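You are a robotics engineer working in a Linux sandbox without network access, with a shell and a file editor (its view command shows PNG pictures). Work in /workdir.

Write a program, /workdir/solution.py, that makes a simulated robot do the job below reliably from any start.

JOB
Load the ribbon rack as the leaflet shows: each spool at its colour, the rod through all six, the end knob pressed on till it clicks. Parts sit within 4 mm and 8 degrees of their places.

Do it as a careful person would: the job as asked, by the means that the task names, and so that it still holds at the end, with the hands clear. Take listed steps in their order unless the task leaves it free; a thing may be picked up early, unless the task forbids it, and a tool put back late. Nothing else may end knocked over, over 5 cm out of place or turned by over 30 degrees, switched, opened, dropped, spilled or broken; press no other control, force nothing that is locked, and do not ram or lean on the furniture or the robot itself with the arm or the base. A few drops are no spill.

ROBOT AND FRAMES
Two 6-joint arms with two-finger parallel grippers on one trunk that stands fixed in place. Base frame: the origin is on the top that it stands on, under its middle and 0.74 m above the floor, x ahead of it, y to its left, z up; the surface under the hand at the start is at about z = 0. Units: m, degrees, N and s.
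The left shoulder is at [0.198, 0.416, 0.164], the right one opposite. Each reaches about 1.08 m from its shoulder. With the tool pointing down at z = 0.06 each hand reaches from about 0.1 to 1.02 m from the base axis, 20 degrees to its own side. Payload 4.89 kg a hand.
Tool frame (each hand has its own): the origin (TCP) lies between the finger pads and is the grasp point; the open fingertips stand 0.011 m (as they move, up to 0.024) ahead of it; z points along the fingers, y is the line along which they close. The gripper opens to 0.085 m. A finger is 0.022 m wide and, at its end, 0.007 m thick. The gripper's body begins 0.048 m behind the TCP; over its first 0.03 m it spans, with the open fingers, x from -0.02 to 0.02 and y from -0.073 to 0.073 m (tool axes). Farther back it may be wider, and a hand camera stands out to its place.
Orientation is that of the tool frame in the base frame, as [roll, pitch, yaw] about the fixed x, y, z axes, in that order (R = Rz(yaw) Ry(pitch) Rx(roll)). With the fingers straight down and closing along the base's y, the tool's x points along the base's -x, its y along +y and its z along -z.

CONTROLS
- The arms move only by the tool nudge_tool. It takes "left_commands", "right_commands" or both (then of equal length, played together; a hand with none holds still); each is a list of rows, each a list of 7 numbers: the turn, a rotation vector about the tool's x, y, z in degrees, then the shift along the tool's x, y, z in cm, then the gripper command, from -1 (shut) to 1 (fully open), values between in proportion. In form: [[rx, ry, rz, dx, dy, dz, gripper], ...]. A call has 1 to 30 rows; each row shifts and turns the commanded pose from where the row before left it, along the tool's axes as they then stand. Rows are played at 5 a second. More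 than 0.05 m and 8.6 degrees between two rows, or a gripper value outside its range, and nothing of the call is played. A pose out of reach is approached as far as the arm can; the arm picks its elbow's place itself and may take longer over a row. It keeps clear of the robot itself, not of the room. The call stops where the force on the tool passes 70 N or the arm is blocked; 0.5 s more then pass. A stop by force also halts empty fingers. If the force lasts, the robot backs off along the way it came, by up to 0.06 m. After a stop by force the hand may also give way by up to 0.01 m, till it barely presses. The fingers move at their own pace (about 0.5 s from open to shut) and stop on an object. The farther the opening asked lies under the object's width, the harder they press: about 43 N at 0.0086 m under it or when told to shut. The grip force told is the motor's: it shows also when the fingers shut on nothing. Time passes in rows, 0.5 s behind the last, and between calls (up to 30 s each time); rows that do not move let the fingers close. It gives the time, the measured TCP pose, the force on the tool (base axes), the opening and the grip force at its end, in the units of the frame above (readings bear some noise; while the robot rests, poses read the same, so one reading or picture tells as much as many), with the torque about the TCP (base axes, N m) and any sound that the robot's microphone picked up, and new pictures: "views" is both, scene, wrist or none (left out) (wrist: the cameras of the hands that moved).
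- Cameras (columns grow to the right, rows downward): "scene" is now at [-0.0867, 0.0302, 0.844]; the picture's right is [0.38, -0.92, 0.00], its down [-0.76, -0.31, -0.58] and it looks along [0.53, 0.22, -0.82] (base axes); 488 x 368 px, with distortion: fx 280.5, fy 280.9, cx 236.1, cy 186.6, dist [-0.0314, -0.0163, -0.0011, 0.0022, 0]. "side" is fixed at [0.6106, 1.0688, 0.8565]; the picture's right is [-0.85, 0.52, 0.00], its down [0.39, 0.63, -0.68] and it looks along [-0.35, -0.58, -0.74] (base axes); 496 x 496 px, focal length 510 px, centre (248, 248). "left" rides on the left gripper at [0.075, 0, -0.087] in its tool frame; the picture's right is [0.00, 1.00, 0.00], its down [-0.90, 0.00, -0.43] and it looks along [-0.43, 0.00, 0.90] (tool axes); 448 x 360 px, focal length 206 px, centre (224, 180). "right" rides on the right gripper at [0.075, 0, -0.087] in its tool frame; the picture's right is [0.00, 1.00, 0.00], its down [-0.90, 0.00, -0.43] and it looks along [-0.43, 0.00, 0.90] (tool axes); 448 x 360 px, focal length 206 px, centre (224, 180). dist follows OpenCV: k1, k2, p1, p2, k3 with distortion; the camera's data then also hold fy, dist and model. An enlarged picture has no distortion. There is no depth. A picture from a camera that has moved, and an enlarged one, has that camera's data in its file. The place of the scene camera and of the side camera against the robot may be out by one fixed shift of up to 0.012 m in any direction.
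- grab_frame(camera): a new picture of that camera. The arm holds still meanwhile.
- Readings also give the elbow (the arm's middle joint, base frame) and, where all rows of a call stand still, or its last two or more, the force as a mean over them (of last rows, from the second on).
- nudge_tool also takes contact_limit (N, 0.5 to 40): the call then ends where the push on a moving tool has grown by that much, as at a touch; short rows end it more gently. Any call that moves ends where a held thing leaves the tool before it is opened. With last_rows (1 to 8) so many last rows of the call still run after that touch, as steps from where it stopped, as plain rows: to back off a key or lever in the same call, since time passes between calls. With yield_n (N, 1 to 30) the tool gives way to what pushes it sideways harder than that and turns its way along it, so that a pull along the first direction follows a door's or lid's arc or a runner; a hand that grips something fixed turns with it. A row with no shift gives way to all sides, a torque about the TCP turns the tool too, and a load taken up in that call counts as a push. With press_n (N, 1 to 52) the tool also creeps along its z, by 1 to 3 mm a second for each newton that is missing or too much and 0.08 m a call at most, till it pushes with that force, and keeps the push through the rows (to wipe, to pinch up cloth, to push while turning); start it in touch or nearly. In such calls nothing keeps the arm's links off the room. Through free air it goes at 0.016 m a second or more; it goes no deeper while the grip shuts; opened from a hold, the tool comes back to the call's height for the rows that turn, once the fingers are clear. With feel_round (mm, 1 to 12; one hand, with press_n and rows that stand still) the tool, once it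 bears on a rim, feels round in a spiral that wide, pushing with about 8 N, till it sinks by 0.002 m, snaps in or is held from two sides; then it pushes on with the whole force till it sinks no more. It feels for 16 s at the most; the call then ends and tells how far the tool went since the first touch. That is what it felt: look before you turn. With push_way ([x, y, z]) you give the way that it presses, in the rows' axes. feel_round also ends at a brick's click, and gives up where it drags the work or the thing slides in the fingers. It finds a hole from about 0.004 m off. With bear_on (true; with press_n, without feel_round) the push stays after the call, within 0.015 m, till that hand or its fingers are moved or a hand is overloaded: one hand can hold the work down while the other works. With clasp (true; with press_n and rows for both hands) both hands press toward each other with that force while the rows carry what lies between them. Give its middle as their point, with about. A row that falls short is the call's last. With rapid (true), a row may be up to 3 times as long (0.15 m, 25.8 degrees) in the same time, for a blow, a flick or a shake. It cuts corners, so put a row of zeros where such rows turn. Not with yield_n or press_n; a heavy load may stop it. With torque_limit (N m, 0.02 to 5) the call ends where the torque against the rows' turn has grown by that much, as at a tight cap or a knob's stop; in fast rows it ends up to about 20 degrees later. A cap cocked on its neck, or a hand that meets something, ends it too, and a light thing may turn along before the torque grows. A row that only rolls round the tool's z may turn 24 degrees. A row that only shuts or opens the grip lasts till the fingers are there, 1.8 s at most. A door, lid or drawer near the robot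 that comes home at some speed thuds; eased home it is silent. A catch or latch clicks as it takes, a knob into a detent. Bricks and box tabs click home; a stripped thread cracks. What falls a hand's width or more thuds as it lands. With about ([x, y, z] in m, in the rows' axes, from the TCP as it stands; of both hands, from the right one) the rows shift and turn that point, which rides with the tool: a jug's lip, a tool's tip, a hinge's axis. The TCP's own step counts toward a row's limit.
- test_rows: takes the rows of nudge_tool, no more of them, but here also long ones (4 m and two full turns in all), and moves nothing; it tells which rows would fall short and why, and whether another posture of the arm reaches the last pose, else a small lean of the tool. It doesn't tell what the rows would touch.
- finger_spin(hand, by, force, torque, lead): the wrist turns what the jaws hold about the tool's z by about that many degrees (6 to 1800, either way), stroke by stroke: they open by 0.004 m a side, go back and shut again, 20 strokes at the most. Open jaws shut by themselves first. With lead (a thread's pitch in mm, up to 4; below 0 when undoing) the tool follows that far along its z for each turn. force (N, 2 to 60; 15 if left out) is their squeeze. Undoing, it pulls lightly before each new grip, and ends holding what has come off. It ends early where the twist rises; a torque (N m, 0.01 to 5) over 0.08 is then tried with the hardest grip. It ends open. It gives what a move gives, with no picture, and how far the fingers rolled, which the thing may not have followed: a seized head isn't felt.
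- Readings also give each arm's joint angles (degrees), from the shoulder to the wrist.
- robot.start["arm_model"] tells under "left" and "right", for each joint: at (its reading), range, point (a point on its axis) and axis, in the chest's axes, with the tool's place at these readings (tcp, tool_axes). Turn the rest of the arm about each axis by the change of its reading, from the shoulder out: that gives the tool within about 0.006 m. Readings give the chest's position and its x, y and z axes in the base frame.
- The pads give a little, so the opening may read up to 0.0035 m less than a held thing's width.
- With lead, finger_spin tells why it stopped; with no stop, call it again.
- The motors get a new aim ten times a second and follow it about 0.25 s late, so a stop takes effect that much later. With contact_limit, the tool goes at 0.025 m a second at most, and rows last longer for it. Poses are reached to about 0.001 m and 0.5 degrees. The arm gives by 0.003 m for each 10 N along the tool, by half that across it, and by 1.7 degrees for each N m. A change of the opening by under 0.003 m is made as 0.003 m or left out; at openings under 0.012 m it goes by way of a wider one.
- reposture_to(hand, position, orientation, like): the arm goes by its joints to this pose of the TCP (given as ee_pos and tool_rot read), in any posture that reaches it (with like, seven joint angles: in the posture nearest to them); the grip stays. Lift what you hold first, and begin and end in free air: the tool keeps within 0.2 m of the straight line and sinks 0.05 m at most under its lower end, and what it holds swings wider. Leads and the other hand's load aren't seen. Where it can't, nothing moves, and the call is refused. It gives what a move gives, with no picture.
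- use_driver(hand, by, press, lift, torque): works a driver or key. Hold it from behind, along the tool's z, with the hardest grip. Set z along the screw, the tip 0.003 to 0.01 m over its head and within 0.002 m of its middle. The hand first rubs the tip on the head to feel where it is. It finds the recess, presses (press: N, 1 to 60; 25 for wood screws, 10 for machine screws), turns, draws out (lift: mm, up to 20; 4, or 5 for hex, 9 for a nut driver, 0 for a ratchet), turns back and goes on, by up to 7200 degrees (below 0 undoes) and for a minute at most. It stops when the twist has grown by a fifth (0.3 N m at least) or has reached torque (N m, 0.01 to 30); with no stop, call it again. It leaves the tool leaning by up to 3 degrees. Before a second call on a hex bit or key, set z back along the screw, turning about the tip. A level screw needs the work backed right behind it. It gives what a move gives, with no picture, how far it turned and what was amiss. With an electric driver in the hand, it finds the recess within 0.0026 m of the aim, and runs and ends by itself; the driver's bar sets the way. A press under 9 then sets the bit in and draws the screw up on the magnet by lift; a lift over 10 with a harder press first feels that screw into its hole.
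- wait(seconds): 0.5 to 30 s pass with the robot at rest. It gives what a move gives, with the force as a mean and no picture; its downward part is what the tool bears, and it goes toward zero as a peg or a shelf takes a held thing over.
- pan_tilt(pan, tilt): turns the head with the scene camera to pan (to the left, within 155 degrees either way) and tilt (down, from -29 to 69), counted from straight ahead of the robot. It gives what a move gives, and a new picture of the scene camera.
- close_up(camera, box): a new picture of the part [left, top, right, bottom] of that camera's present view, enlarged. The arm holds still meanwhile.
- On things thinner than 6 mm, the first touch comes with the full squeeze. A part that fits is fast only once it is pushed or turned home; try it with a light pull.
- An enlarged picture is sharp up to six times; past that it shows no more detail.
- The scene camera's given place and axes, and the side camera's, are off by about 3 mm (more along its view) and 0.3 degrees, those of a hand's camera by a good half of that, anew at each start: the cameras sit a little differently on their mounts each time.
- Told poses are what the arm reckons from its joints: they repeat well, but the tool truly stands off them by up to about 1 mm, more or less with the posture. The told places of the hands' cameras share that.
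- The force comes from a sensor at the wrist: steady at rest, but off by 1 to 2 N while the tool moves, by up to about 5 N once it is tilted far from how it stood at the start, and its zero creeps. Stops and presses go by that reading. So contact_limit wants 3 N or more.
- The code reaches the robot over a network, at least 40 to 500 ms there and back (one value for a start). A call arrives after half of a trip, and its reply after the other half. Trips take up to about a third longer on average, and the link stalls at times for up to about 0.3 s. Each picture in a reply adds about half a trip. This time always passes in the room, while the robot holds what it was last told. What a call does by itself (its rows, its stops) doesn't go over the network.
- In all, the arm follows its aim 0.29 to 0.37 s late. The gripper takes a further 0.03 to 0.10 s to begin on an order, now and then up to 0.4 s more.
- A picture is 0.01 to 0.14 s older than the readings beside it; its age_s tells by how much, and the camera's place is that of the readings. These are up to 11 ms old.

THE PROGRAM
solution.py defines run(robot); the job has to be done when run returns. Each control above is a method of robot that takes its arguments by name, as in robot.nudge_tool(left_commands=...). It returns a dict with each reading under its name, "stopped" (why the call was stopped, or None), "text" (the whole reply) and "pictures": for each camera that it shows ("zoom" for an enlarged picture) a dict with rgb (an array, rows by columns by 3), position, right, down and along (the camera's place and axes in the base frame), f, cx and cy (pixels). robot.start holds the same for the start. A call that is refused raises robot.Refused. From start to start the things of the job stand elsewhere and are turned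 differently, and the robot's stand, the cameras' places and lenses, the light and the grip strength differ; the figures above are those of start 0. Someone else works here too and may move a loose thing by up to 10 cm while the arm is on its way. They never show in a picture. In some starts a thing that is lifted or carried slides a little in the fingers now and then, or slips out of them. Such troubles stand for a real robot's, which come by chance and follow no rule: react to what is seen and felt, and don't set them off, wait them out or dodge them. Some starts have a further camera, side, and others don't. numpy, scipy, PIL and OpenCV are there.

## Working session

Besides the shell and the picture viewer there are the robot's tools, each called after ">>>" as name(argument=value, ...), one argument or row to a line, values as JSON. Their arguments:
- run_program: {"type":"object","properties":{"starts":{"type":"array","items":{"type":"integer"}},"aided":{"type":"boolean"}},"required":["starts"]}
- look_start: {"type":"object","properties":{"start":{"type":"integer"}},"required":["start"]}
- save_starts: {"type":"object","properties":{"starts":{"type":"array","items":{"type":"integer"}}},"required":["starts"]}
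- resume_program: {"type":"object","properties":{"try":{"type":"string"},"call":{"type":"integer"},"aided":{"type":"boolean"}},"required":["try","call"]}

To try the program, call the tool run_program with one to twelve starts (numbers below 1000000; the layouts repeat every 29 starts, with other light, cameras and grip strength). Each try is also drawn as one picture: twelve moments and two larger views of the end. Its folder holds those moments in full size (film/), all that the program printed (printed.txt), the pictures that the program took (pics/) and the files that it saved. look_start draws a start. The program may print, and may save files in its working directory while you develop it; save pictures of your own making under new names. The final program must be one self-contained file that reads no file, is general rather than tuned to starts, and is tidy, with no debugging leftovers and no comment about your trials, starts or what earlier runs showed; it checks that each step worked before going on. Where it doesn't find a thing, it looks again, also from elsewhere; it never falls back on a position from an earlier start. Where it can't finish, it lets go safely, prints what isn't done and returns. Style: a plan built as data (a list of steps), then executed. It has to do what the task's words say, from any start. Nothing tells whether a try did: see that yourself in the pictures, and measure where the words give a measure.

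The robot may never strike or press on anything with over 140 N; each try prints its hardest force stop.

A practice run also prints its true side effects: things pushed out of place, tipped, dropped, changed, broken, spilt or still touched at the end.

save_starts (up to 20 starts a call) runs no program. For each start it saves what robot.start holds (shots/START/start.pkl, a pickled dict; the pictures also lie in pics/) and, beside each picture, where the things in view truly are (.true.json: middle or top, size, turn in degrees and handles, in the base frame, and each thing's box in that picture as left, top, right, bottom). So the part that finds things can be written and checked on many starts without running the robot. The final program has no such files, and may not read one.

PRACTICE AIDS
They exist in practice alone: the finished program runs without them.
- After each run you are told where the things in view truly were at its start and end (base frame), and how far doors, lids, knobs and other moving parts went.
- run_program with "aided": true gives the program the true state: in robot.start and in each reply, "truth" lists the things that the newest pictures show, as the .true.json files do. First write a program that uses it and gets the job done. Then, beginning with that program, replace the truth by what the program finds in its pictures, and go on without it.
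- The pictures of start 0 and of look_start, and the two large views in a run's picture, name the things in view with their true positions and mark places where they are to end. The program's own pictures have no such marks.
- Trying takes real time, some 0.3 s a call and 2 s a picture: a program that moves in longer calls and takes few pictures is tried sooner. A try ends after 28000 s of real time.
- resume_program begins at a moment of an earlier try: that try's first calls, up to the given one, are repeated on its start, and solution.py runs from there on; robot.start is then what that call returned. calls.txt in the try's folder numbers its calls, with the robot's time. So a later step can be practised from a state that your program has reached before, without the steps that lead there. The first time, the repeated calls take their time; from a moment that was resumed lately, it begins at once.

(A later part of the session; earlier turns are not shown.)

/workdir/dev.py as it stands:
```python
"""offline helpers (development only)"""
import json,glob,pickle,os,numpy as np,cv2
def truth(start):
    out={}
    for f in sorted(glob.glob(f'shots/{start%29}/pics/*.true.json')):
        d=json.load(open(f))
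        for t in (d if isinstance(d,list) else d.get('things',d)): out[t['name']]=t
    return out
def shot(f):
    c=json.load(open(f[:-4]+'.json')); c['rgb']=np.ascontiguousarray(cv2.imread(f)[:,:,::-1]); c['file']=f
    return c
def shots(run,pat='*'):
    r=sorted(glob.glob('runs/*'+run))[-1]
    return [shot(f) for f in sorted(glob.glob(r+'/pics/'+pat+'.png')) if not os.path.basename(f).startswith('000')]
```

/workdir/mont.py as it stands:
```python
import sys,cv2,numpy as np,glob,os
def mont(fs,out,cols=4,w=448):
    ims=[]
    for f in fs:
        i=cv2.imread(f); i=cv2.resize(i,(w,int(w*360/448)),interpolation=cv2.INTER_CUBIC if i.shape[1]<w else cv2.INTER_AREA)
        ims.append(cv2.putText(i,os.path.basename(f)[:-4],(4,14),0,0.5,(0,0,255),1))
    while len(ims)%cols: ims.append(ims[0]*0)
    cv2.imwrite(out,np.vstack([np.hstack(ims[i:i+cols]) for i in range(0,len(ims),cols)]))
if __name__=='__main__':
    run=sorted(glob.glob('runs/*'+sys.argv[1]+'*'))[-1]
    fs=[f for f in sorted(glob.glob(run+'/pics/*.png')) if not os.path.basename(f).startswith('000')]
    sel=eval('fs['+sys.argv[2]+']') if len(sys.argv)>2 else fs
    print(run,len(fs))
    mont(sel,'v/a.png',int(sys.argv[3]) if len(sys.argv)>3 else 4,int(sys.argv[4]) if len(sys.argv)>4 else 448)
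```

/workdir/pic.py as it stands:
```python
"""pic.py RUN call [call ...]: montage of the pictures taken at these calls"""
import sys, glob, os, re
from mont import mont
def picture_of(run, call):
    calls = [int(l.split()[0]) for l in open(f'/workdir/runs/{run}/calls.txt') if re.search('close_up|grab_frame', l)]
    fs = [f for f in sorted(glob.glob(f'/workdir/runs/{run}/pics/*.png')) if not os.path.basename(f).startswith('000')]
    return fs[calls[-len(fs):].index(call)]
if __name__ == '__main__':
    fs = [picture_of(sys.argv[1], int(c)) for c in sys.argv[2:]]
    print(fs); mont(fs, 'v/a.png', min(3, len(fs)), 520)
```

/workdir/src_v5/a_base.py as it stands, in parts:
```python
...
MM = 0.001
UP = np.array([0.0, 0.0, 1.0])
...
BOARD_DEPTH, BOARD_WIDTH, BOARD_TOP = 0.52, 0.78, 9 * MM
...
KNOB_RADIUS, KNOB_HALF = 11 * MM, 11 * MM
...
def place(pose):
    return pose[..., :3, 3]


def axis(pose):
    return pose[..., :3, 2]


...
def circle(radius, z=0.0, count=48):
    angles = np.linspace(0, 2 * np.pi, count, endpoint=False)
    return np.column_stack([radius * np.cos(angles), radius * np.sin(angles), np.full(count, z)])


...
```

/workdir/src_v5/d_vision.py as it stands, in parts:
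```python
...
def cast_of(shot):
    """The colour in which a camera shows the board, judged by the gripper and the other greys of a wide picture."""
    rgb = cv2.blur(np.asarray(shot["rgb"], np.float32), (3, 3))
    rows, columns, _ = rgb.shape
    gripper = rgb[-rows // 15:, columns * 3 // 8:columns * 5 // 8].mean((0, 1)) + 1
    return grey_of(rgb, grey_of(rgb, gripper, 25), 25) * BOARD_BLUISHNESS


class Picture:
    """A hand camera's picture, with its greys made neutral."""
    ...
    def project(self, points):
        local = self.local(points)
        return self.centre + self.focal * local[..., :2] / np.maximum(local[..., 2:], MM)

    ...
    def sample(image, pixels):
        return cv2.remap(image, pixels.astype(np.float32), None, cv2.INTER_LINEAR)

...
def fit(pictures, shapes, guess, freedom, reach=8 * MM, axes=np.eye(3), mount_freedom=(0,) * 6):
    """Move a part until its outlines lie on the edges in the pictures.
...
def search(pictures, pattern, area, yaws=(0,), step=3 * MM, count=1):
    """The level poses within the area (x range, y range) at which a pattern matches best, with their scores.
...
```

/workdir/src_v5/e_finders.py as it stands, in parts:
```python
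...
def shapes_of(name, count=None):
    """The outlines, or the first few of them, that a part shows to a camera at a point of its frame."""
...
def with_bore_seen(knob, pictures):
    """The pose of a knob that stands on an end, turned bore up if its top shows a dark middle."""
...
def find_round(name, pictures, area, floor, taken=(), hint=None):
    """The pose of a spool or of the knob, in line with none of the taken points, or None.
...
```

```bash
cd /workdir && cat src/g_planner.py
```

```text
# ---------------------------------------------------------------- choosing grips and places

def leaning_grip(half, width, lean, spare):
    """The tool's pose in the frame of a round part that is taken aslant from behind its z.

    The fingers' leading corners lie on the part's axis, `spare` short of its far face.
    """
    return shift(z=half - spare) @ turn(y=lean) @ shift(math.copysign(FINGER_HALF, lean), 0, -fingertip(width))


STANDING_KNOB_GRIP, LYING_KNOB_GRIP = (leaning_grip(KNOB_HALF, WIDTH["knob"], lean, 3.5 * MM) for lean in (55, 70))


def grip_from_above(point, along, width, depth):
    """The tool's pose with its x along a level direction and its fingertips `depth` under a point."""
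    return frame(point + (fingertip(width) - depth) * UP, -UP, along)


def with_part_at(goal, held):
    """The tool's pose that brings a round part, held at this pose, to the goal, with the fingers pointing down."""
    return frame(place(goal), axis(goal), -UP) @ inverse(frame(place(held), axis(held), UP))


class Planner:
    """Rates the ways to do a thing by the room that they leave and the strain on the arm."""

    HOVER = 0.085
    ROD_GRIP, ROD_FIRST_DEPTH = 176 * MM, 115 * MM

    def __init__(self, body, table):
        self.body, self.table = body, table

    def cost(self, hand, poses, openings, without, load=None, rises=(0, HOVER), others=None, least=2.5 * MM):
        """For each pose, what it costs to come down to it from above; infinite where there is no room."""
        poses = np.array(poses).reshape(-1, 4, 4)
        things, ground = self.table.things(without), self.table.ground()
        cost, room = np.zeros(len(poses)), np.full(len(poses), 0.04)
        for opening in openings:
            tool = carried(poses, np.vstack([PALM_BALLS, finger_balls(opening)]))
            room[room_around(tool, ground) < 1.5 * MM] = -1
        for rise in rises:
            left = np.flatnonzero(room > least)
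            lifted = raised(poses[left], rise)
            room[left] = np.minimum(room[left], self.body.room(hand, lifted, things, max(openings), load, others))
            cost[left] = np.maximum(cost[left], self.body.strain(hand, lifted))
        left = np.flatnonzero(room > least)
        wrists = self.body.arms[hand].balls(self.body.arms[hand].joints(poses[left]))[2]
        room[left] = np.minimum(room[left], room_around(wrists, ground) if len(left) else 0)
        return np.where(room > least, cost + 3 * np.exp(-room.clip(0) / 0.007), np.inf)

    def effort(self, hand, poses):
        """A small cost for the way from where the hand stands."""
        arm = self.body.arms[hand]
        way = np.abs(arm.joints(np.array(poses)) - arm.joints(self.body.aim[hand])).max(-1)
        return np.nan_to_num(way, nan=360.0) / 500

    @staticmethod
    def cheapest(options, what):
        """The rest of the option whose first entry, its cost, is lowest."""
        options = [option for option in options if np.isfinite(option[0])]
        if not options:
            raise NoRoom(f"no hand has room to {what}")
        return min(options, key=lambda option: option[0])[1:]

    # Views.

    def views(self, hand, points, reach, yaws=range(0, 360, 20), leans=(0, 20, -20), others=None):
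        """(cost, pose) of tool poses from which the camera sees the points past the fingers."""
        ways = list(itertools.product(yaws, leans))
        poses = [downward(*middle_of(points), *way) @ shift(*-(CAMERA_PLACE + reach * CLEAR_SIGHT)) for way in ways]
        cost = self.cost(hand, poses, [self.body.opening(hand)], (), self.body.load[hand], (0,), others, 0.015)
        sights = np.array([apply(inverse(pose), points) for pose in poses]) - CAMERA_PLACE
        slopes = sights[..., :2] / sights[..., 2:]
        hidden = np.abs(slopes - slopes.clip(*CLEAR_SLOPES)).max((1, 2))
        return list(zip(cost + 5 * hidden + [abs(lean) / 60 for _, lean in ways], poses))

    def view(self, points, reach, hands=HANDS, dislike=lambda camera: 0, **options):
        """The hand and the pose for a view; `dislike` adds a cost for the camera's place."""
        return self.cheapest([(cost + self.effort(hand, pose) + dislike(apply(pose, CAMERA_PLACE)), hand, pose)
                              for hand in hands for cost, pose in self.views(hand, points, reach, **options)], "look")

    # Spools.

    def over_slot(self, colour, rack):
        """The tool's pose with the spool in its seat and the camera toward the rack's middle."""
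        return grip_from_above(place(rack @ seat(colour)), -np.sign(SLOT_X[colour]) * rack[:3, 0],
                               WIDTH[colour], 0.012)

    def slot_cost(self, hand, colour, rack):
        return self.cost(hand, self.over_slot(colour, rack), [0.066], ("rack", *COLOURS))[0]

    def rim_grips(self, hand, colour, poses):
        """(cost, pose) of the better grip on each spool that stands on its rim."""
        grips = [[frame(place(pose), -UP + axis(pose) * axis(pose)[2], sign * axis(pose))
                  @ shift(z=0.012 - fingertip(WIDTH[colour])) for sign in (-1, 1)] for pose in poses]
        costs = self.cost(hand, grips, [OPENING[colour]], [colour]).reshape(-1, 2)
        costs += self.effort(hand, grips) / 2
        return [(cost.min(), pair[cost.argmin()]) for cost, pair in zip(costs, grips)]

    def seatings(self, colour):
        """(cost, hand, grip) of the ways to take the spool straight to its slot; none unless it stands on its rim."""
        spool, rack = self.table.pose(colour), self.table.pose("rack")
        options = [(cost + self.slot_cost(hand, colour, rack), hand, grip) for hand in HANDS
                   for cost, grip in self.rim_grips(hand, colour, [spool]) if abs(axis(spool)[2]) < 0.3]
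        return [option for option in options if np.isfinite(option[0])]

    def leaning_grips(self, hand, name, lean, ends=(0, 180)):
        """(cost, pose) of the best grip with this lean on a spool or the knob, from behind it or from either end."""
        half, pose = KNOB_HALF if name == "knob" else SPOOL_HALF, self.table.pose(name)
        ways = list(itertools.product(ends, range(0, 360, 12), (3.5 * MM, 6.5 * MM)))
        grips = np.array([pose @ turn(x=end) @ turn(z=spin) @ leaning_grip(half, WIDTH[name], lean, spare)
                          for end, spin, spare in ways])
        cost = self.cost(hand, grips, [WIDTH[name], OPENING[name]], [name]) + self.effort(hand, grips)
        cost += [60 * spare for _, _, spare in ways]
        return cost.min(), grips[cost.argmin()]

    def taking(self, name, direct):
        """The hand and grip of the cheapest direct way; where there is none, those of standing the part up."""
        return (*self.cheapest(direct, f"take the {title(name)}"), None) if direct else self.standing_up(name)

    def standing_up(self, name):
        """The hand, its grip on a spool or the knob, and the tool's pose with that set on its rim at a free spot."""
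        spots, part = self.table.free_spots([name], 10), self.table.pose(name)
        height = max(WIDTH[name] / 2, 0.015)
        ways = [(spot + height * UP, room, yaw) for spot, room in spots for yaw in range(0, 360, 30)]
        if not ways:
            raise Trouble("there is no free spot on the board")
        onward = self.onward_costs(name, [level(*centre, yaw) @ turn(y=90) for centre, _, yaw in ways])
        spot_cost = np.array([2 * math.exp(-room / 0.05) + math.dist(centre, place(part)) for centre, room, _ in ways])
        options = []
        for hand, lean in itertools.product(HANDS, (55, 45, 35, 65, 74, 25, -25, -35, -45)):
            cost, grip = self.leaning_grips(hand, name, lean)
            if np.isfinite(cost):
                held = place(inverse(grip) @ part)
                downs = np.array([downward(*centre, yaw, lean - math.copysign(90, lean)) @ shift(*-held)
                                  for centre, _, yaw in ways])
                joints = self.body.arms[hand].joints
                costs = (self.cost(hand, downs, [OPENING[name]], [name]) + spot_cost
                         + np.minimum(onward[hand], onward[OTHER[hand]] + 0.5)
                         + np.nan_to_num(np.abs(joints(downs) - joints(grip)).max(-1)) / 300)
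                options.append((cost + costs.min() + abs(lean - 50) / 150, hand, grip, downs[costs.argmin()]))
        return self.cheapest(options, f"stand the {title(name)} on its rim")

    def onward_costs(self, name, stands):
        """For each hand, the costs of fitting a part that stands on its rim at each of these poses."""
        if name in COLOURS:
            return {hand: np.array([cost for cost, _ in self.rim_grips(hand, name, stands)])
                    + self.slot_cost(hand, name, self.table.pose("rack")) for hand in HANDS}
        grips = [[stand @ turn(x=end) @ LYING_KNOB_GRIP for end in (0, 180)] for stand in stands]
        costs = self.cost("left", grips, [OPENING[name]], [name]).reshape(-1, 2).max(1)
        return {"left": costs, "right": costs + np.inf}

    # The rod and the knob.

    @staticmethod
    def rod_grip(rod, sign=1, back=ROD_GRIP, depth=8 * MM):
        """The tool's pose on the shaft, `back` from the tip, with the camera toward the tip or, by sign, away."""
        point = place(rod @ shift(z=-back))
        return grip_from_above(point, sign * axis(rod), WIDTH["rod"], min(depth, point[2] - BOARD_TOP - 2.5 * MM))

    def rod_taking(self):
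        """The right hand's grip on the loose rod, and the sign and the distance from the tip that it has."""
        rod, rack, options = self.table.pose("rod"), self.table.pose("rack"), []
        for sign, aside, depth in itertools.product((1, -1), (0, -16, 16, -32, 32), (8, 2)):
            back = self.ROD_GRIP + aside * MM
            poses = [self.rod_grip(rod, sign, back, depth * MM), *self.threading(rack, sign, back)]
            cost = self.cost("right", poses, [WIDTH["rod"], OPENING["rod"]], ["rod"]).sum()
            options.append((cost + abs(aside) / 10 + (8 - depth), poses[0], (sign, back)))
        return self.cheapest(options, "take the rod")

    @staticmethod
    def head_grip(rod):
        return grip_from_above(place(rod @ ROD_HEAD @ shift(z=-4 * MM)), axis(rod), WIDTH["knob"], 0.01)

    def threading(self, rack, sign=1, back=ROD_GRIP):
        """The right hand's poses with the rod before the purple plate and part way in."""
        return [self.rod_grip(rack @ on_rod_axis(PLATE_OUTER - depth), sign, back)
                for depth in (-0.02, self.ROD_FIRST_DEPTH)]

    @staticmethod
    def backstop(rack, x):
        """The right hand's pose with the edge of its shut fingers on the rod's axis at x."""
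        return grip_from_above(apply(rack, [x + FINGER_HALF, 0, HOLE_Z]), -rack[:3, 0], 0, 0.013)

    @staticmethod
    def brace(rack):
        """The left hand's pose with the edges of its open fingers on the red plate."""
        return grip_from_above(apply(rack, [-PLATE_OUTER - FINGER_HALF, 0, HOLE_Z]), rack[:3, 0], OPENING["rod"], 0.012)

    def knob_grips(self):
        """(cost, hand, grip) of the ways to take the knob straight to the rod."""
        options = [(cost + abs(lean - 55) / 30, "left", grip) for lean in (55, 48, 62, 70, 76)
                   for cost, grip in [self.leaning_grips("left", "knob", lean, ends=[0])]]
        return [option for option in options if np.isfinite(option[0])]

    # The rack.

    @staticmethod
    def rack_grip(x, yaw, lean):
        """The tool's pose in the rack's frame with the fingers on the rails at x."""
        height = DOT_Z + 2.5 * MM + FINGER_HALF * abs(math.sin(math.radians(lean)))
        return downward(x, 0, height, yaw, lean) @ shift(z=-fingertip(WIDTH["rack"]))

    def working_cost(self, racks):
        """How hard the loading, the threading and the pressing are with the rack at each of these poses."""
        parts = ("rack", "rod", "knob", *COLOURS)

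        def worst(hand, poses_of, opening, load=None):
            poses = [poses_of(rack) for rack in racks]
            return self.cost(hand, poses, [opening], parts, load).reshape(len(racks), -1).max(1)

        rod, knob = balls_of("rod", inverse(self.rod_grip(ROD_HOME)) @ ROD_HOME)[::6], inverse(STANDING_KNOB_GRIP)
        costs = [np.min([worst(hand, lambda rack: [self.over_slot(colour, rack) for colour in half], 0.066)
                         for hand in HANDS], 0) for half in (("red", "yellow"), ("green", "purple"))]
        costs += [worst("right", lambda rack: self.threading(rack), OPENING["rod"], rod),
                  worst("right", lambda rack: [self.backstop(rack, x) for x in (0.12, 0.26)], 0),
                  worst("left", lambda rack: [self.brace(rack)], OPENING["rod"]),
                  worst("left", lambda rack: [with_part_at(rack @ KNOB_HOME @ shift(z=z), knob)
                                              for z in (0.015, -0.04)], OPENING["knob"])]
        return np.sum(costs, 0)

    def rack_cost(self, racks):
        """The working cost, and more where a rack crowds another part or overhangs the board."""
        skin = carried(np.array(racks), balls_of("rack", np.eye(4))[::3])
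        rest = [solid for name in ("rest", "rod") if name in self.table.loose
                for solid in solids_of(name, self.table.pose(name))]
        room = np.minimum(room_around(skin, self.table.things(("rack", "rest", "rod", *self.table.fitted)), 0.1),
                          room_around(skin, rest, 0.1) + 0.01)
        inset = apply(inverse(self.table.board), skin[..., :3])[..., 0].min(1) + BOARD_DEPTH / 2
        cost = np.where((room > 0.012) & (inset > -0.01), 5 * np.exp(-room / 0.02) + np.exp(-inset / 0.02), np.inf)
        left = np.flatnonzero(np.isfinite(cost))
        if len(left):
            cost[left] += self.working_cost([racks[i] for i in left])
        return cost

    def rack_move(self):
        """None if the rack stands well; otherwise the hand, its grip and its pose at a better place."""
        now = self.table.pose("rack")
        xs, ys = np.arange(-0.21, 0.0, 0.015), np.arange(-0.03, 0.16, 0.015)
        ways = list(itertools.product(xs, ys, (0, -12, 12, -24, 24)))
        racks = [self.table.board @ level(x, y, BOARD_TOP, askew - 90) for x, y, askew in ways]
        costs = self.rack_cost(racks) + [abs(askew) / 50 for _, _, askew in ways]
        costs += [distance(rack, now) for rack in racks]
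        if angle_between(now[:3, 0], [0, -1, 0]) < 28 and self.rack_cost([now])[0] < costs.min() + 0.8:
            return None
        options, best = [], np.argsort(costs)[:20]
        for hand, x, yaw, lean in itertools.product(HANDS, (0, -0.032, 0.032), (0, 180), (0, -14, 14)):
            grip = self.rack_grip(x, yaw, lean)
            poses = np.array([now, *(racks[i] for i in best)]) @ grip
            at_grip, *at_goals = self.cost(hand, poses, [OPENING["rack"]], ["rack"])
            joints = self.body.arms[hand].joints(poses)
            totals = (at_grip + costs[best] + at_goals + np.nan_to_num(np.abs(joints[1:] - joints[0]).max(-1)) / 200
                      + abs(x) * 15 + abs(lean) / 25)
            options += [(total, hand, poses[0], goal) for total, goal in zip(totals, poses[1:])]
        return self.cheapest(options, "turn the rack")
```

```bash
cd /workdir && python3 - <<'E'
from pic import picture_of
from mont import mont
import re
run='041_start5333'
calls = [int(l.split()[0]) for l in open(f'runs/{run}/calls.txt') if re.search('close_up|grab_frame', l)]
a=[c for c in calls if 325<c<460]
print(a)
from PIL import Image, ImageDraw
ims=[]
for c in a:
    im=Image.open(picture_of(run,c)).convert('RGB'); im.thumbnail((250,200)); ImageDraw.Draw(im).text((2,2),str(c),fill=(255,0,0)); ims.append(im)
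n=7; W=Image.new('RGB',(250*n,200*((len(ims)+n-1)//n)))
for i,im in enumerate(ims): W.paste(im,(250*(i%n),200*(i//n)))
W.save('v/a.png'); print(W.size)
E
sed -n 205,226p runs/041_start7529/calls.txt | tr '\n' ';'
```

```text
[346, 348, 350, 353, 356, 358, 360, 362, 364, 367, 369, 371, 373, 375, 383, 385, 387, 390, 393, 395, 397, 399, 401, 404, 406, 408, 410, 413, 425, 434, 443]
(1750, 1000)
205 365.1 s nudge_tool;206 367.4 s nudge_tool;207 368.2 s nudge_tool;208 369.1 s nudge_tool;209 370.0 s nudge_tool;210 372.8 s nudge_tool;211 373.9 s nudge_tool;212 375.2 s nudge_tool;213 376.5 s nudge_tool;214 378.1 s nudge_tool;215 384.6 s nudge_tool;216 384.7 s close_up;217 386.4 s nudge_tool;218 389.5 s nudge_tool;219 391.2 s nudge_tool;220 392.3 s nudge_tool;221 394.7 s nudge_tool;222 396.2 s nudge_tool;223 397.7 s wait;224 398.6 s nudge_tool;225 399.5 s nudge_tool;226 401.3 s nudge_tool;
```

View /workdir/v/a.png

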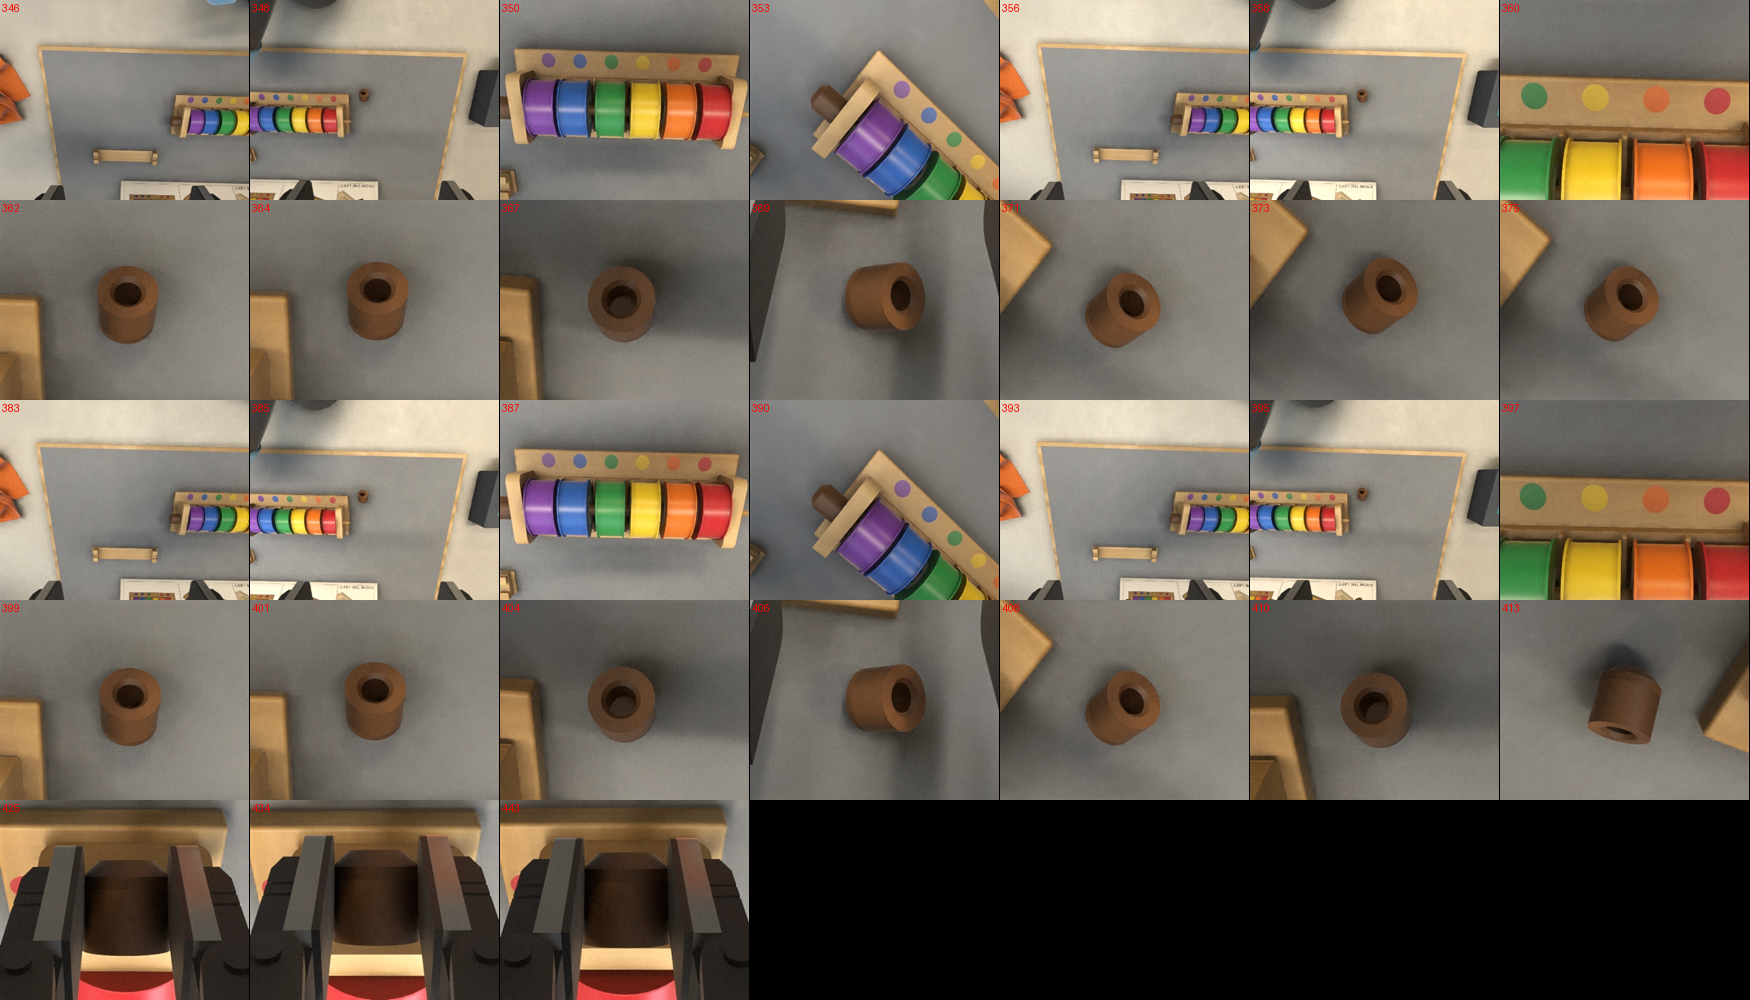

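```bash
cd /workdir && cat src/e_finders.py && cat st.py
```

```text
# ---------------------------------------------------------------- finding the parts

def rod_end(length):
    """The cloud of the rod's last stretch, up to its tip."""
    return np.vstack([circle(ROD_RADIUS, -length, 24), circle(ROD_RADIUS, -ROD_CONE, 24), circle(2 * MM, 0, 24)])


def knob_cloud(z=0.0):
    """The cloud of the knob, or of the rod's head, with its middle at z."""
    return np.vstack([circle(radius, z + height) for height, radius in KNOB_PROFILE])


def shapes_of(name, count=None):
    """The outlines, or the first few of them, that a part shows to a camera at a point of its frame."""
    def spool(camera):
        body = np.vstack([circle(SPOOL_RADIUS, z) for z in (-SPOOL_HALF, SPOOL_HALF)])
        face = math.copysign(SPOOL_HALF, camera[2])
        rings = [(name, -1, circle(RING_OUTER, face)), (name, 1, circle(RING_INNER, face))]
        return [(name, 1, body)] + (rings if abs(camera[2]) - SPOOL_HALF > 0.25 * np.linalg.norm(camera) else [])

    def knob(_):
        return [("brown", 1, knob_cloud())]

    def rod(_):
        return [("brown", 1, knob_cloud(-ROD_SHAFT - KNOB_HALF)), ("wood", 1, rod_end(0.024))]

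    def rack(_):
        return [(colour, 1, circle(DOT_RADIUS, DOT_Z) + [SLOT_X[colour], DOT_Y, 0]) for colour in COLOURS]

    shapes = {"knob": knob, "rod": rod, "rack": rack}.get(name, spool)
    return lambda camera: shapes(camera)[:count]


def find_board(pictures):
    """The board's pose on the table, told by its wooden trim, or None."""
    def trim(inset):
        front, side = inset - BOARD_DEPTH / 2, BOARD_WIDTH / 2 - inset
        return np.vstack([line((front, -side, BOARD_TOP), (front, side, BOARD_TOP), 30)]
                         + [line((front, y, BOARD_TOP), (0.05, y, BOARD_TOP), 15) for y in (-side, side)])

    pattern = [("wood", 1, trim(4 * MM)), ("wood", -0.5, trim(0.02)), ("wood", -0.5, trim(-0.012))]
    (pose, score), = search(pictures, pattern, ((0.25, 0.65), (-0.7, 0.7)), np.arange(-12, 12.1, 0.75), 4 * MM)
    return pose if score > 0.3 else None


def find_leaflet(pictures, board):
    """The pose of the middle of the leaflet's front edge, or None."""
    half = LEAFLET_WIDTH / 2
    inside, before = (line((x, -half, BOARD_TOP), (x, half, BOARD_TOP), 40) for x in (6 * MM, -6 * MM))
    beside = np.vstack([line((6 * MM, s * (half + 0.01), BOARD_TOP), (6 * MM, s * (half + 0.06), BOARD_TOP), 5)
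                        for s in (-1, 1)])
    x, y, _ = place(board)
    (pose, score), = search(pictures, [("paper", 1, inside), ("paper", -1, before), ("paper", -0.3, beside)],
                            ((x - 0.1, x + 0.2), (y - 0.15, y + 0.15)), yaw_of(board) + np.arange(-9, 9.1, 1.5))
    return pose if score > 0.15 else None


def find_rack(pictures, area):
    """The rack's pose, told by its six dots, or None."""
    pattern = []
    for colour in COLOURS:
        dot = [SLOT_X[colour], DOT_Y, BOARD_TOP + DOT_Z]
        pattern += [(colour, 1, circle(3 * MM, 0, 3) + dot), (colour, -1, circle(0.014, 0, 4) + dot)]
    (guess, score), = search(pictures, pattern, area, np.arange(-180, 180, 3))
    if score < 2:
        return None
    pose, found, _ = fit(pictures, shapes_of("rack"), raised(guess, BOARD_TOP), (0.01, 0.01, 0, 0, 0, 5), 5 * MM)
    return pose if np.sum(np.greater(found, 0.6)) >= 3 else None


def find_rod(pictures, area):
    """The pose of the rod on its rest, on the board or aslant on something, or None."""
    height = BOARD_TOP + 0.016
    head = [KNOB_HALF - ROD_LENGTH / 2, 0, height]
    shaft = line((0.035 - ROD_LENGTH / 2, 0, height), (ROD_LENGTH / 2 - 0.012, 0, height), 12)
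    beside = np.vstack([shaft + [0, s * 0.03, 0] for s in (-1, 1)])
    pattern = [("brown", 1, circle(6 * MM, 0, 6) + head), ("wood", 1, shaft), ("wood", -0.5, beside)]
    (middle, score), = search(pictures, pattern, area, np.arange(-180, 180, 2))
    if score < 1.1:
        return None
    best, best_score = None, 0.35
    for tip, slope, sink, tip_over in ((REST_AXIS_Z, 0, 2 * MM, 0), (ROD_RADIUS, 1.5, 2 * MM, 0), (0.02, 0, 0.015, 8)):
        guess = middle @ shift(ROD_LENGTH / 2, 0, BOARD_TOP + tip) @ turn(y=90 + slope)
        pose, found, _ = fit(pictures, shapes_of("rod"), guess, (0.01, 0.01, sink, 0, tip_over, 3), axes=middle[:3, :3])
        if np.mean(found) > best_score:
            best, best_score = pose, np.mean(found) + 0.1
    return best


def find_on_axis(name, pictures, poses, rack):
    """The pose of the knob, or of the rod told by its head, among poses along the rack's axis, or None."""
    best, best_score = None, 0.45
    for guess in poses:
        pose, found, _ = fit(pictures, shapes_of(name, 1), guess, (8 * MM, 2 * MM, MM, 0, 0, 0), axes=rack[:3, :3])
        if np.mean(found) > best_score:
            best, best_score = pose, np.mean(found)
    return best


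def with_bore_seen(knob, pictures):
    """The pose of a knob that stands on an end, turned bore up if its top shows a dark middle."""
    if abs(axis(knob)[2]) < 0.9:
        return knob
    top = place(knob) + KNOB_HALF * UP
    middle, ring = (sum(picture.sample(picture.rgb, picture.project(top + circle(radius))[None]).sum()
                        for picture in pictures if picture.shows(picture.project(top)))
                    for radius in (3.5 * MM, 8.5 * MM))
    return knob @ turn(x=180) if (middle < 0.75 * ring) != (axis(knob)[2] > 0) else knob


def find_round(name, pictures, area, floor, taken=(), hint=None):
    """The pose of a spool or of the knob, in line with none of the taken points, or None.

    It is sought on a face and on its side, on what `floor` gives as the height under a point.
    Failing that, it is sought near the hint and then perched on something, at any slant.
    """
    radius, half, tint = (KNOB_RADIUS, KNOB_HALF, "brown") if name == "knob" else (SPOOL_RADIUS, SPOOL_HALF, name)
    height, lean = BOARD_TOP + 1.5 * half, 0 if name == "knob" else 8
    pattern = [(tint, 1, circle(0.65 * radius, height, 12)), (tint, -1, circle(1.7 * radius, height, 12))]
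    seeds = [place(seed) for seed, match in search(pictures, pattern, area, count=4) if match > 0.25]

    def resting():
        for x, y, z in seeds:
            under = floor((x, y, z), radius)
            yield shift(x, y, under + half) @ turn(x=180), (0.02, 0.02, lean * 0.3 * MM, lean, lean, 0)
            for yaw in range(0, 360 if name == "knob" else 180, 45):
                yield level(x, y, under + radius, yaw) @ turn(y=90), (0.02, 0.02, 0, 0, 0, 20)

    def perched():
        if hint is not None:
            yield hint, (0.01, 0.01, 5 * MM, 10, 10, 10)
        slants = [(0, 180)] + list(itertools.product(range(0, 360, 60), (140, 100)))
        for seed, picture, rise in itertools.product(seeds[:2], pictures, (0.01, 0.05)):
            seen = seed + height * UP
            if picture.sample(picture.field(tint), picture.project(seen + circle(0.65 * radius))[None]).mean() > 0.4:
                centre = seen + (place(picture.pose) - seen) * rise / (picture.pose[2, 3] - height)
                yield from ((level(*centre, yaw) @ turn(y=pitch), (0.02, 0.02, 0.02, 25, 25, 25))
                            for yaw, pitch in slants)

    def is_taken(centre):
        return any(np.linalg.norm(np.cross(unit(centre - camera), point - camera)) < 1.2 * radius
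                   for point in taken for camera in (place(picture.pose) for picture in pictures))

    best, best_score, enough = None, 0.6, 0.65 if name == "knob" else 0.8
    for guesses, bonus in ((resting, 0.0), (perched, -0.1)):
        for guess, freedom in guesses() if best_score < enough else ():
            pose, found, _ = fit(pictures, shapes_of(name), guess, freedom, 0.5 * radius)
            score = np.mean(found) + 0.05 * abs(axis(pose)[2]) + bonus
            if score > best_score and not is_taken(place(pose)):
                best, best_score = pose, score
            if best_score > 0.93 + bonus:
                return best
    return best
"""load a saved state offline: from st import *; job = load('014_start35', 258)"""
import glob, pickle, numpy as np
src = "".join(open(f).read() for f in sorted(glob.glob('/workdir/src/*.py')))
exec(compile(src, "solution_src", "exec"), globals())
from dev import shot, shots, truth
np.set_printoptions(precision=4, suppress=True, linewidth=160)
def load(run, call):
    st = pickle.load(open(f'/workdir/runs/{run}/state_{call:03d}.pkl', 'rb'))
    class Fake: pass
    fake = Fake(); fake.start = dict(st["start"], pictures={h: dict(p, rgb=np.zeros((360, 448, 3))) for h, p in st["pics"].items()})
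    job = Job(fake); b = job.body
    b.asked, b.aim = st["asked"], st["aim"]
    b.reading = dict(b.reading)
    for h in HANDS:
        b.reading[h + "_ee_pos"] = place(b.aim[h]); b.reading[h + "_tool_rot"] = Rotation.from_matrix(b.aim[h][:3, :3]).as_euler("xyz", degrees=True)
        b.reading[h + "_grip_width"] = WIDTH[st["held"][h][0]] if st["held"][h] else b.asked[h]
        if st["held"][h]: b.hold(h, *st["held"][h])
    job.table.__dict__.update(st["table"]); job.eyes.mount = st["mount"]; job.taken_at = st["taken_at"]; job.way_out = st["way_out"]
    return job
```

```bash
cd /workdir && cat src/d_vision.py && grep -n "KNOB\|def knob_cloud" -A0 src/a_base.py
```

```text
# ---------------------------------------------------------------- pictures

def ramp(values, low, high):
    return np.clip((values - low) / (high - low), 0, 1)


def likeness(hsv, ranges):
    """How well colours lie within the ranges of hue, saturation and brightness, from 0 to 1."""
    (first, last), (palest, deepest), (darkest, lightest) = ranges
    hue, saturation, value = np.moveaxis(hsv, -1, 0)
    off = np.abs((hue - (first + last) / 2 + 180) % 360 - 180) - (last - first) / 2
    return (ramp(off, 2, -2) * ramp(saturation, palest - 0.05, palest + 0.05)
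            * ramp(saturation, deepest + 0.05, deepest - 0.05)
            * ramp(value, 0.8 * darkest, 1.2 * darkest) * ramp(value, 1.1 * lightest, 0.9 * lightest))


def grey_of(rgb, cast, darkest=50):
    """The middle colour of the pixels that are nearly grey under this colour cast, and neither dark nor white."""
    pixels = rgb[::4, ::4].reshape(-1, 3)
    greys = pixels[(np.ptp(pixels / cast, axis=1) < 0.2 * (pixels / cast).max(1))
                   & (pixels.min(1) > darkest) & (pixels.max(1) < 240)]
    return np.median(greys, 0) if len(greys) > 200 else np.float32(128 * cast / np.mean(cast))


def cast_of(shot):
    """The colour in which a camera shows the board, judged by the gripper and the other greys of a wide picture."""
    rgb = cv2.blur(np.asarray(shot["rgb"], np.float32), (3, 3))
    rows, columns, _ = rgb.shape
    gripper = rgb[-rows // 15:, columns * 3 // 8:columns * 5 // 8].mean((0, 1)) + 1
    return grey_of(rgb, grey_of(rgb, gripper, 25), 25) * BOARD_BLUISHNESS


class Picture:
    """A hand camera's picture, with its greys made neutral."""

    def __init__(self, shot, mount, cast):
        self.pose = frame(shot["position"], shot["along"], shot["right"]) @ mount
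        self.focal, self.centre = shot["f"], np.array([shot["cx"], shot["cy"]]) - 0.5
        rgb = cv2.GaussianBlur(np.asarray(shot["rgb"], np.float32), (0, 0), 0.7)
        balanced, clipped = rgb / grey_of(rgb, cast), ramp(rgb, 246, 253)
        self.rgb = balanced + clipped * (balanced.max(-1, keepdims=True) - balanced)
        self.glare, self._fields = clipped[..., 0] > 0.3, {}

    def field(self, tint):
        """How well each pixel matches the tint, from 0 to 1."""
        if tint not in self._fields:
            hsv = cv2.cvtColor(self.rgb, cv2.COLOR_RGB2HSV)
            self._fields[tint] = likeness(hsv, TINTS[tint])
            self._fields[tint][self.glare] = likeness(hsv[self.glare], GLARE_TINTS.get(tint, TINTS[tint]))
        return self._fields[tint]

    def against_wood(self, point):
        """A copy in which the wood's brightness is 1, and which is dark from the point's row down."""
        picture = copy.copy(self)
        picture.rgb, picture._fields = self.rgb.copy(), {}
        picture.rgb /= np.average(self.rgb.max(-1), weights=self.field("wood") + 1e-6)
        picture.rgb[max(0, int(self.project(point)[1])):] = 0.2
        return picture

    def local(self, points):
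        return (points - place(self.pose)) @ self.pose[:3, :3]

    def project(self, points):
        local = self.local(points)
        return self.centre + self.focal * local[..., :2] / np.maximum(local[..., 2:], MM)

    def shows(self, pixels, margin=0):
        return ((pixels > margin) & (pixels < np.array(self.rgb.shape[1::-1]) - 1 - margin)).all(-1)

    @staticmethod
    def sample(image, pixels):
        return cv2.remap(image, pixels.astype(np.float32), None, cv2.INTER_LINEAR)

    def outline(self, cloud, spacing=4):
        """Points along the outline of a convex cloud, with their pixels and outward normals."""
        pixels = self.project(cloud)
        corners = cv2.convexHull(pixels.astype(np.float32), returnPoints=False)[:, 0]
        corners = np.append(corners, corners[0])
        sides = np.diff(pixels[corners], axis=0)
        walked = np.append(0, np.cumsum(np.linalg.norm(sides, axis=1)))
        count = int(np.clip(walked[-1] / spacing, 16, 160))
        stops = (np.arange(count) + 0.5) / count * walked[-1]
        side = np.searchsorted(walked, stops) - 1
        share = ((stops - walked[side]) / np.diff(walked)[side])[:, None]
        points = cloud[corners[side]] * (1 - share) + cloud[corners[side + 1]] * share
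        return points, self.project(points), unit(sides[side, ::-1] * [1, -1])

    def edges(self, tint, sign, pixels, normals, reach):
        """How far along each normal the tint ends (begins, with sign -1), and how clearly."""
        width = max(2, round(reach / 2))
        steps = np.arange(-reach - width, reach + width + 1, 0.5)
        lines = pixels[:, None] + steps[:, None] * normals[:, None]
        sums = np.cumsum(self.sample(self.field(tint), lines), 1)
        span = 2 * width
        drop = sign * (2 * sums[:, span:-span - 1] - sums[:, :-2 * span - 1] - sums[:, 2 * span:-1]) / span
        where = steps[span:-span - 1] + 0.25
        best = np.argmax(drop - 0.15 * np.abs(where) / reach, 1)
        clarity = np.clip(drop[np.arange(len(best)), best], 0, 1)
        colours = self.sample(self.rgb, lines)
        slope = (np.diff(colours, axis=1) ** 2).sum(-1)[:, span:-span]
        slope = slope * (np.abs(where - where[best, None]) <= 2.5) + 1e-9
        return (slope * where).sum(1) / slope.sum(1), clarity


def fit(pictures, shapes, guess, freedom, reach=8 * MM, axes=np.eye(3), mount_freedom=(0,) * 6):
    """Move a part until its outlines lie on the edges in the pictures.

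    `shapes` gives the part's outlines as (tint, sign, convex cloud) for a camera at a point of its frame.
    `freedom` holds the spreads of three shifts and three turns along `axes`; `mount_freedom` those of the
    camera on its mount. Returns the pose, each outline's share that was found and the mount's correction.
    """
    spread = np.concatenate([np.multiply(f, [1, 1, 1] + [math.pi / 180] * 3) for f in (freedom, mount_freedom)])
    state, pose, mount = np.zeros(12), guess, np.eye(4)
    for wide in (reach, reach, reach / 2, reach / 4, MM, MM):
        rows, misses, weights, found = [], [], [], []
        for picture in map(copy.copy, pictures):
            picture.pose = picture.pose @ mount
            for tint, sign, cloud in shapes(apply(inverse(pose), place(picture.pose))):
                points, pixels, normals = picture.outline(apply(pose, cloud))
                seen = picture.shows(pixels, 3)
                if seen.mean() < 0.25:
                    continue
                local, normals = picture.local(points[seen]), normals[seen]
                scale = picture.focal / local[:, 2].mean()
                miss, clarity = picture.edges(tint, sign, pixels[seen], normals, max(2, round(wide * scale)))
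                pull = np.column_stack([normals, -(normals * local[:, :2]).sum(1) / local[:, 2]])
                pull *= picture.focal / local[:, 2:]
                push = pull @ picture.pose[:3, :3].T
                rows.append(np.hstack([push @ axes, np.cross(points[seen] - place(pose), push) @ axes,
                                       -pull, -np.cross(local, pull)]) * spread)
                misses.append(miss)
                weights.append(np.column_stack([clarity ** 2, np.full(len(miss), max(0.6, wide * scale / 3))]))
                found.append(np.sum(ramp(clarity, 0.1, 0.4) * (np.abs(miss) < max(1.5, 0.8 * MM * scale))) / len(seen))
        if not rows:
            return guess, [0.0], mount
        rows, misses, (trust, tolerance) = np.vstack(rows), np.concatenate(misses), np.vstack(weights).T
        step = np.zeros(12)
        for _ in range(6):
            weight = 0.25 * trust / (1 + ((rows @ step - misses) / tolerance) ** 2)
            step = np.linalg.solve(rows.T * weight @ rows + np.eye(12), rows.T * weight @ misses - state)
        state += step
        move, swing, slip, tip = (state * spread).reshape(4, 3)
        pose = turn(*np.degrees(axes @ swing)) @ guess
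        pose[:3, 3] = place(guess) + axes @ move
        mount = shift(*slip) @ turn(*np.degrees(tip))
    return pose, found, mount


def search(pictures, pattern, area, yaws=(0,), step=3 * MM, count=1):
    """The level poses within the area (x range, y range) at which a pattern matches best, with their scores.

    A pattern is a list of (tint, weight, points); the z of its points is their height in the base frame.
    """
    margin = math.ceil(max(np.hypot(*points[:, :2].T).max() for _, _, points in pattern) / step) + 1
    xs, ys = (low + step * np.arange(-margin, round((high - low) / step) + margin + 1) for low, high in area)
    grid = np.stack(np.meshgrid(xs, ys, indexing="ij"), -1)
    maps = []
    for tint, _, points in pattern:
        plane = np.dstack([grid, np.full(grid.shape[:2], points[0, 2])])
        layers = [picture.sample(picture.field(tint), picture.project(plane)) for picture in pictures]
        maps.append(cv2.blur(np.max(layers, 0), (2, 2)))
    rows, columns = len(xs) - 2 * margin, len(ys) - 2 * margin
    best, best_yaw = np.full((rows, columns), -9.0), np.zeros((rows, columns))
    for yaw in yaws:
        score = np.zeros((rows, columns), np.float32)
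        for layer, (_, weight, points) in zip(maps, pattern):
            for i, j, _ in margin + np.round(apply(turn(z=yaw), points) / step).astype(int):
                score += np.float32(weight / len(points)) * layer[i:i + rows, j:j + columns]
        best_yaw[score > best] = yaw
        best = np.maximum(best, score)
    matches = []
    for _ in range(count):
        i, j = np.unravel_index(np.argmax(best), best.shape)
        matches.append((level(xs[i + margin], ys[j + margin], 0, best_yaw[i, j]), best[i, j]))
        cv2.circle(best, (int(j), int(i)), round(0.025 / step), -9.0, -1)
    return matches
51:KNOB_RADIUS, KNOB_HALF = 11 * MM, 11 * MM
52:KNOB_PROFILE = np.array([(-11, 7), (-7, 11), (10, 11), (11, 10)]) * MM
--
56:WIDTH = {"rack": 2 * RAIL_HALF_WIDTH, "rod": 2 * ROD_RADIUS, "knob": 2 * KNOB_RADIUS,
--
225:        return [drum(pose, KNOB_RADIUS, (-KNOB_HALF, KNOB_HALF))]
--
227:        return [drum(pose, ROD_RADIUS, (-ROD_SHAFT, 0)), drum(pose, KNOB_RADIUS, (-ROD_LENGTH, -ROD_SHAFT))]
```

```bash
cd /workdir && grep -n "def shot" -A12 dev.py | head -40; cat > /tmp/k1.py <<'E'
from st import *
from pic import picture_of
import json
run='041_start5333'
for c in [348,358,362,364,367,369,371,373,375,399,401,404,406,408,410,413]:
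    f=picture_of(run,c)
    p=shot(f)
    area=((0.295,0.325),(0.49,0.52))
    k=find_round('knob',[p],area,lambda point,r: BOARD_TOP)
    if k is None: print(c,None); continue
    top = place(k) + KNOB_HALF * UP
    m,r=(p.sample(p.rgb,p.project(top+circle(rad))[None]).mean() for rad in (3.5*MM,8.5*MM))
    _,found,_=fit([p],shapes_of('knob'),k,(0,0,0,0,0,0),2*MM)
    print(c, place(k), axis(k), 'mid/ring %.2f'%(m/r), 'found %.2f'%found[0], '->', axis(with_bore_seen(k,[p]))[2], 'cam', place(p.pose))
E
PYTHONPATH=.:$PYTHONPATH python3 /tmp/k1.py
```

```text
9:def shot(f):
10-    c=json.load(open(f[:-4]+'.json')); c['rgb']=np.ascontiguousarray(cv2.imread(f)[:,:,::-1]); c['file']=f
11-    return c
12:def shots(run,pat='*'):
13-    r=sorted(glob.glob('runs/*'+run))[-1]
14-    return [shot(f) for f in sorted(glob.glob(r+'/pics/'+pat+'.png')) if not os.path.basename(f).startswith('000')]Traceback (most recent call last):
  File "/tmp/k1.py", line 9, in <module>
    k=find_round('knob',[p],area,lambda point,r: BOARD_TOP)
  File "solution_src", line 904, in find_round
  File "solution_src", line 766, in search
AttributeError: 'dict' object has no attribute 'sample'
```

```bash
cd /workdir && sed -n 85,136p src/f_table.py && cat > /tmp/kl.py <<'E'
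from st import *
from pic import picture_of
import re
def pics_of(run, calls, hand='left'):
    cast = cast_of(shot(f'runs/{run}/pics/000_{hand}.png'))
    return [Picture(shot(picture_of(run,c)), np.eye(4), cast) for c in calls]
E
cat > /tmp/k1.py <<'E'
from kl import *
run='041_start5333'
for c in [348,358,362,364,367,369,371,373,375,399,401,404,406,408,410,413]:
    p,=pics_of(run,[c])
    area=((0.295,0.325),(0.49,0.52))
    k=find_round('knob',[p],area,lambda point,r: BOARD_TOP)
    if k is None: print(c,None); continue
    top = place(k) + KNOB_HALF * UP
    m,r=(p.sample(p.rgb,p.project(top+circle(rad))[None]).mean() for rad in (3.5*MM,8.5*MM))
    _,found,_=fit([p],shapes_of('knob'),k,(0,0,0,0,0,0),2*MM)
    print(c, place(k), axis(k), 'mid/ring %.2f'%(m/r), 'found %.2f'%found[0], '->', axis(with_bore_seen(k,[p]))[2].round(2), 'cam', place(p.pose))
E
PYTHONPATH=.:/tmp:$PYTHONPATH python3 /tmp/k1.py
```

```text
    def solids(self, without=()):
        return self.ground() + self.things(without)

    def free_spots(self, without, count):
        """Points on the board, well apart, that have the most room around them."""
        xs, ys = np.arange(0.045 - BOARD_DEPTH / 2, 0.1, 0.01), np.arange(-0.33, 0.331, 0.01)
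        spots = apply(self.board, [(x, y, BOARD_TOP) for x in xs for y in ys])
        room = room_around(as_balls(spots + 0.015 * UP)[:, None], self.things(without), 0.15)
        room = np.minimum(room, 2 * (apply(inverse(self.board), spots)[:, 0] + BOARD_DEPTH / 2))
        chosen = []
        while len(chosen) < count and room.max() > 0.045:
            chosen.append((spots[np.argmax(room)], room.max()))
            room[np.linalg.norm(spots - chosen[-1][0], axis=1) < 0.055] = 0
        return chosen


class Eyes:
    """The two hand cameras."""

    MOST_ZOOM = 5

    def __init__(self, body):
        self.body = body
        self.mount, self.checked = {hand: np.eye(4) for hand in HANDS}, set()
        self.offsets = {hand: [] for hand in HANDS}
        self.cast = {hand: cast_of(body.reading["pictures"][hand]) for hand in HANDS}
        self.lens = {hand: self.develop(hand, body.reading["pictures"][hand]) for hand in HANDS}
        for hand, lens in self.lens.items():
            lens.pose = inverse(body.pose(hand)) @ lens.pose

    def develop(self, hand, shot):
        """The picture, without the steady offset between the camera's told place and its place on the tool."""
        self.offsets[hand].append(shot["position"] - apply(self.body.pose(hand), CAMERA_PLACE))
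        position = shot["position"] - np.median(self.offsets[hand], 0)
        return Picture({**shot, "position": position}, self.mount[hand], self.cast[hand])

    def pixels(self, hand, tool, points):
        return self.lens[hand].project(apply(inverse(tool), points))

    def wide(self, hand):
        return self.develop(hand, self.body.call("grab_frame", camera=hand)["pictures"][hand])

    def close(self, hand, points, margin=0.015):
        """An enlarged picture of the part of the view that holds the points."""
        size = np.array(self.lens[hand].rgb.shape[1::-1])
        corners = np.array(list(itertools.product((-margin, margin), (-margin, margin), (0,))))
        pixels = self.pixels(hand, self.body.pose(hand), (np.reshape(points, (-1, 1, 3)) + corners).reshape(-1, 3))
        low, high = np.clip([pixels.min(0), pixels.max(0)], 0, size)
        span = size * max(((high - low) / size).max(), 1 / self.MOST_ZOOM)
        corner = np.clip((low + high - span) / 2, 0, size - span)
        box = [round(float(v)) for v in (*corner, *(corner + span))]
        return self.develop(hand, self.body.call("close_up", camera=hand, box=box)["pictures"]["zoom"])
348 [0.2898 0.5105 0.02  ] [-1.     -0.0046  0.    ] mid/ring 1.04 found 0.94 -> 0.0 cam [0.2405 0.5345 0.4398]
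358 [0.2926 0.5105 0.02  ] [ 0. -0. -1.] mid/ring 1.28 found 0.84 -> -1.0 cam [0.242  0.5358 0.439 ]
362 [0.2893 0.5105 0.02  ] [ 0.998  -0.0632  0.    ] mid/ring 0.80 found 0.89 -> 0.0 cam [0.2469 0.5105 0.2361]
364 [0.2891 0.5108 0.02  ] [ 0.999  -0.0442  0.    ] mid/ring 0.81 found 0.87 -> 0.0 cam [0.2472 0.5098 0.2353]
367 [0.2926 0.5089 0.02  ] [ 0. -0. -1.] mid/ring 0.79 found 0.64 -> -1.0 cam [0.1885 0.5319 0.1903]
369 [0.2894 0.507  0.02  ] [0.9841 0.1775 0.    ] mid/ring 0.80 found 0.88 -> 0.0 cam [0.2896 0.5511 0.2315]
371 [0.2921 0.5094 0.02  ] [-0.9743  0.2251  0.    ] mid/ring 1.20 found 0.84 -> 0.0 cam [0.2563 0.4807 0.2349]
373 [0.2922 0.5093 0.02  ] [-0.9783  0.2071  0.    ] mid/ring 1.23 found 0.80 -> 0.0 cam [0.2603 0.482  0.2361]
375 [0.2889 0.5099 0.02  ] [ 0.9816 -0.1907  0.    ] mid/ring 0.78 found 0.83 -> 0.0 cam [0.256  0.483  0.2356]
399 [0.289  0.5108 0.02  ] [ 0.9987 -0.0505  0.    ] mid/ring 0.84 found 0.85 -> 0.0 cam [0.2463 0.5091 0.2361]
401 [0.2889 0.5107 0.02  ] [ 0.9975 -0.0708  0.    ] mid/ring 0.81 found 0.89 -> 0.0 cam [0.2467 0.5103 0.2353]
404 [0.293  0.5091 0.02  ] [ 0. -0. -1.] mid/ring 0.79 found 0.62 -> -1.0 cam [0.1894 0.5353 0.1899]
406 [0.2891 0.507  0.02  ] [0.9893 0.1461 0.    ] mid/ring 0.80 found 0.88 -> 0.0 cam [0.2897 0.5506 0.2323]
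408 [0.2923 0.5094 0.02  ] [-0.9827  0.185   0.    ] mid/ring 1.20 found 0.84 -> 0.0 cam [0.2555 0.4803 0.2353]
410 [0.2915 0.5106 0.02  ] [-0.8483 -0.5295  0.    ] mid/ring 0.78 found 0.71 -> 0.0 cam [0.192  0.5465 0.1905]
413 [0.295  0.5095 0.02  ] [-0.976  -0.2178  0.    ] mid/ring 1.03 found 0.87 -> 0.0 cam [0.3776 0.5771 0.19  ]
```

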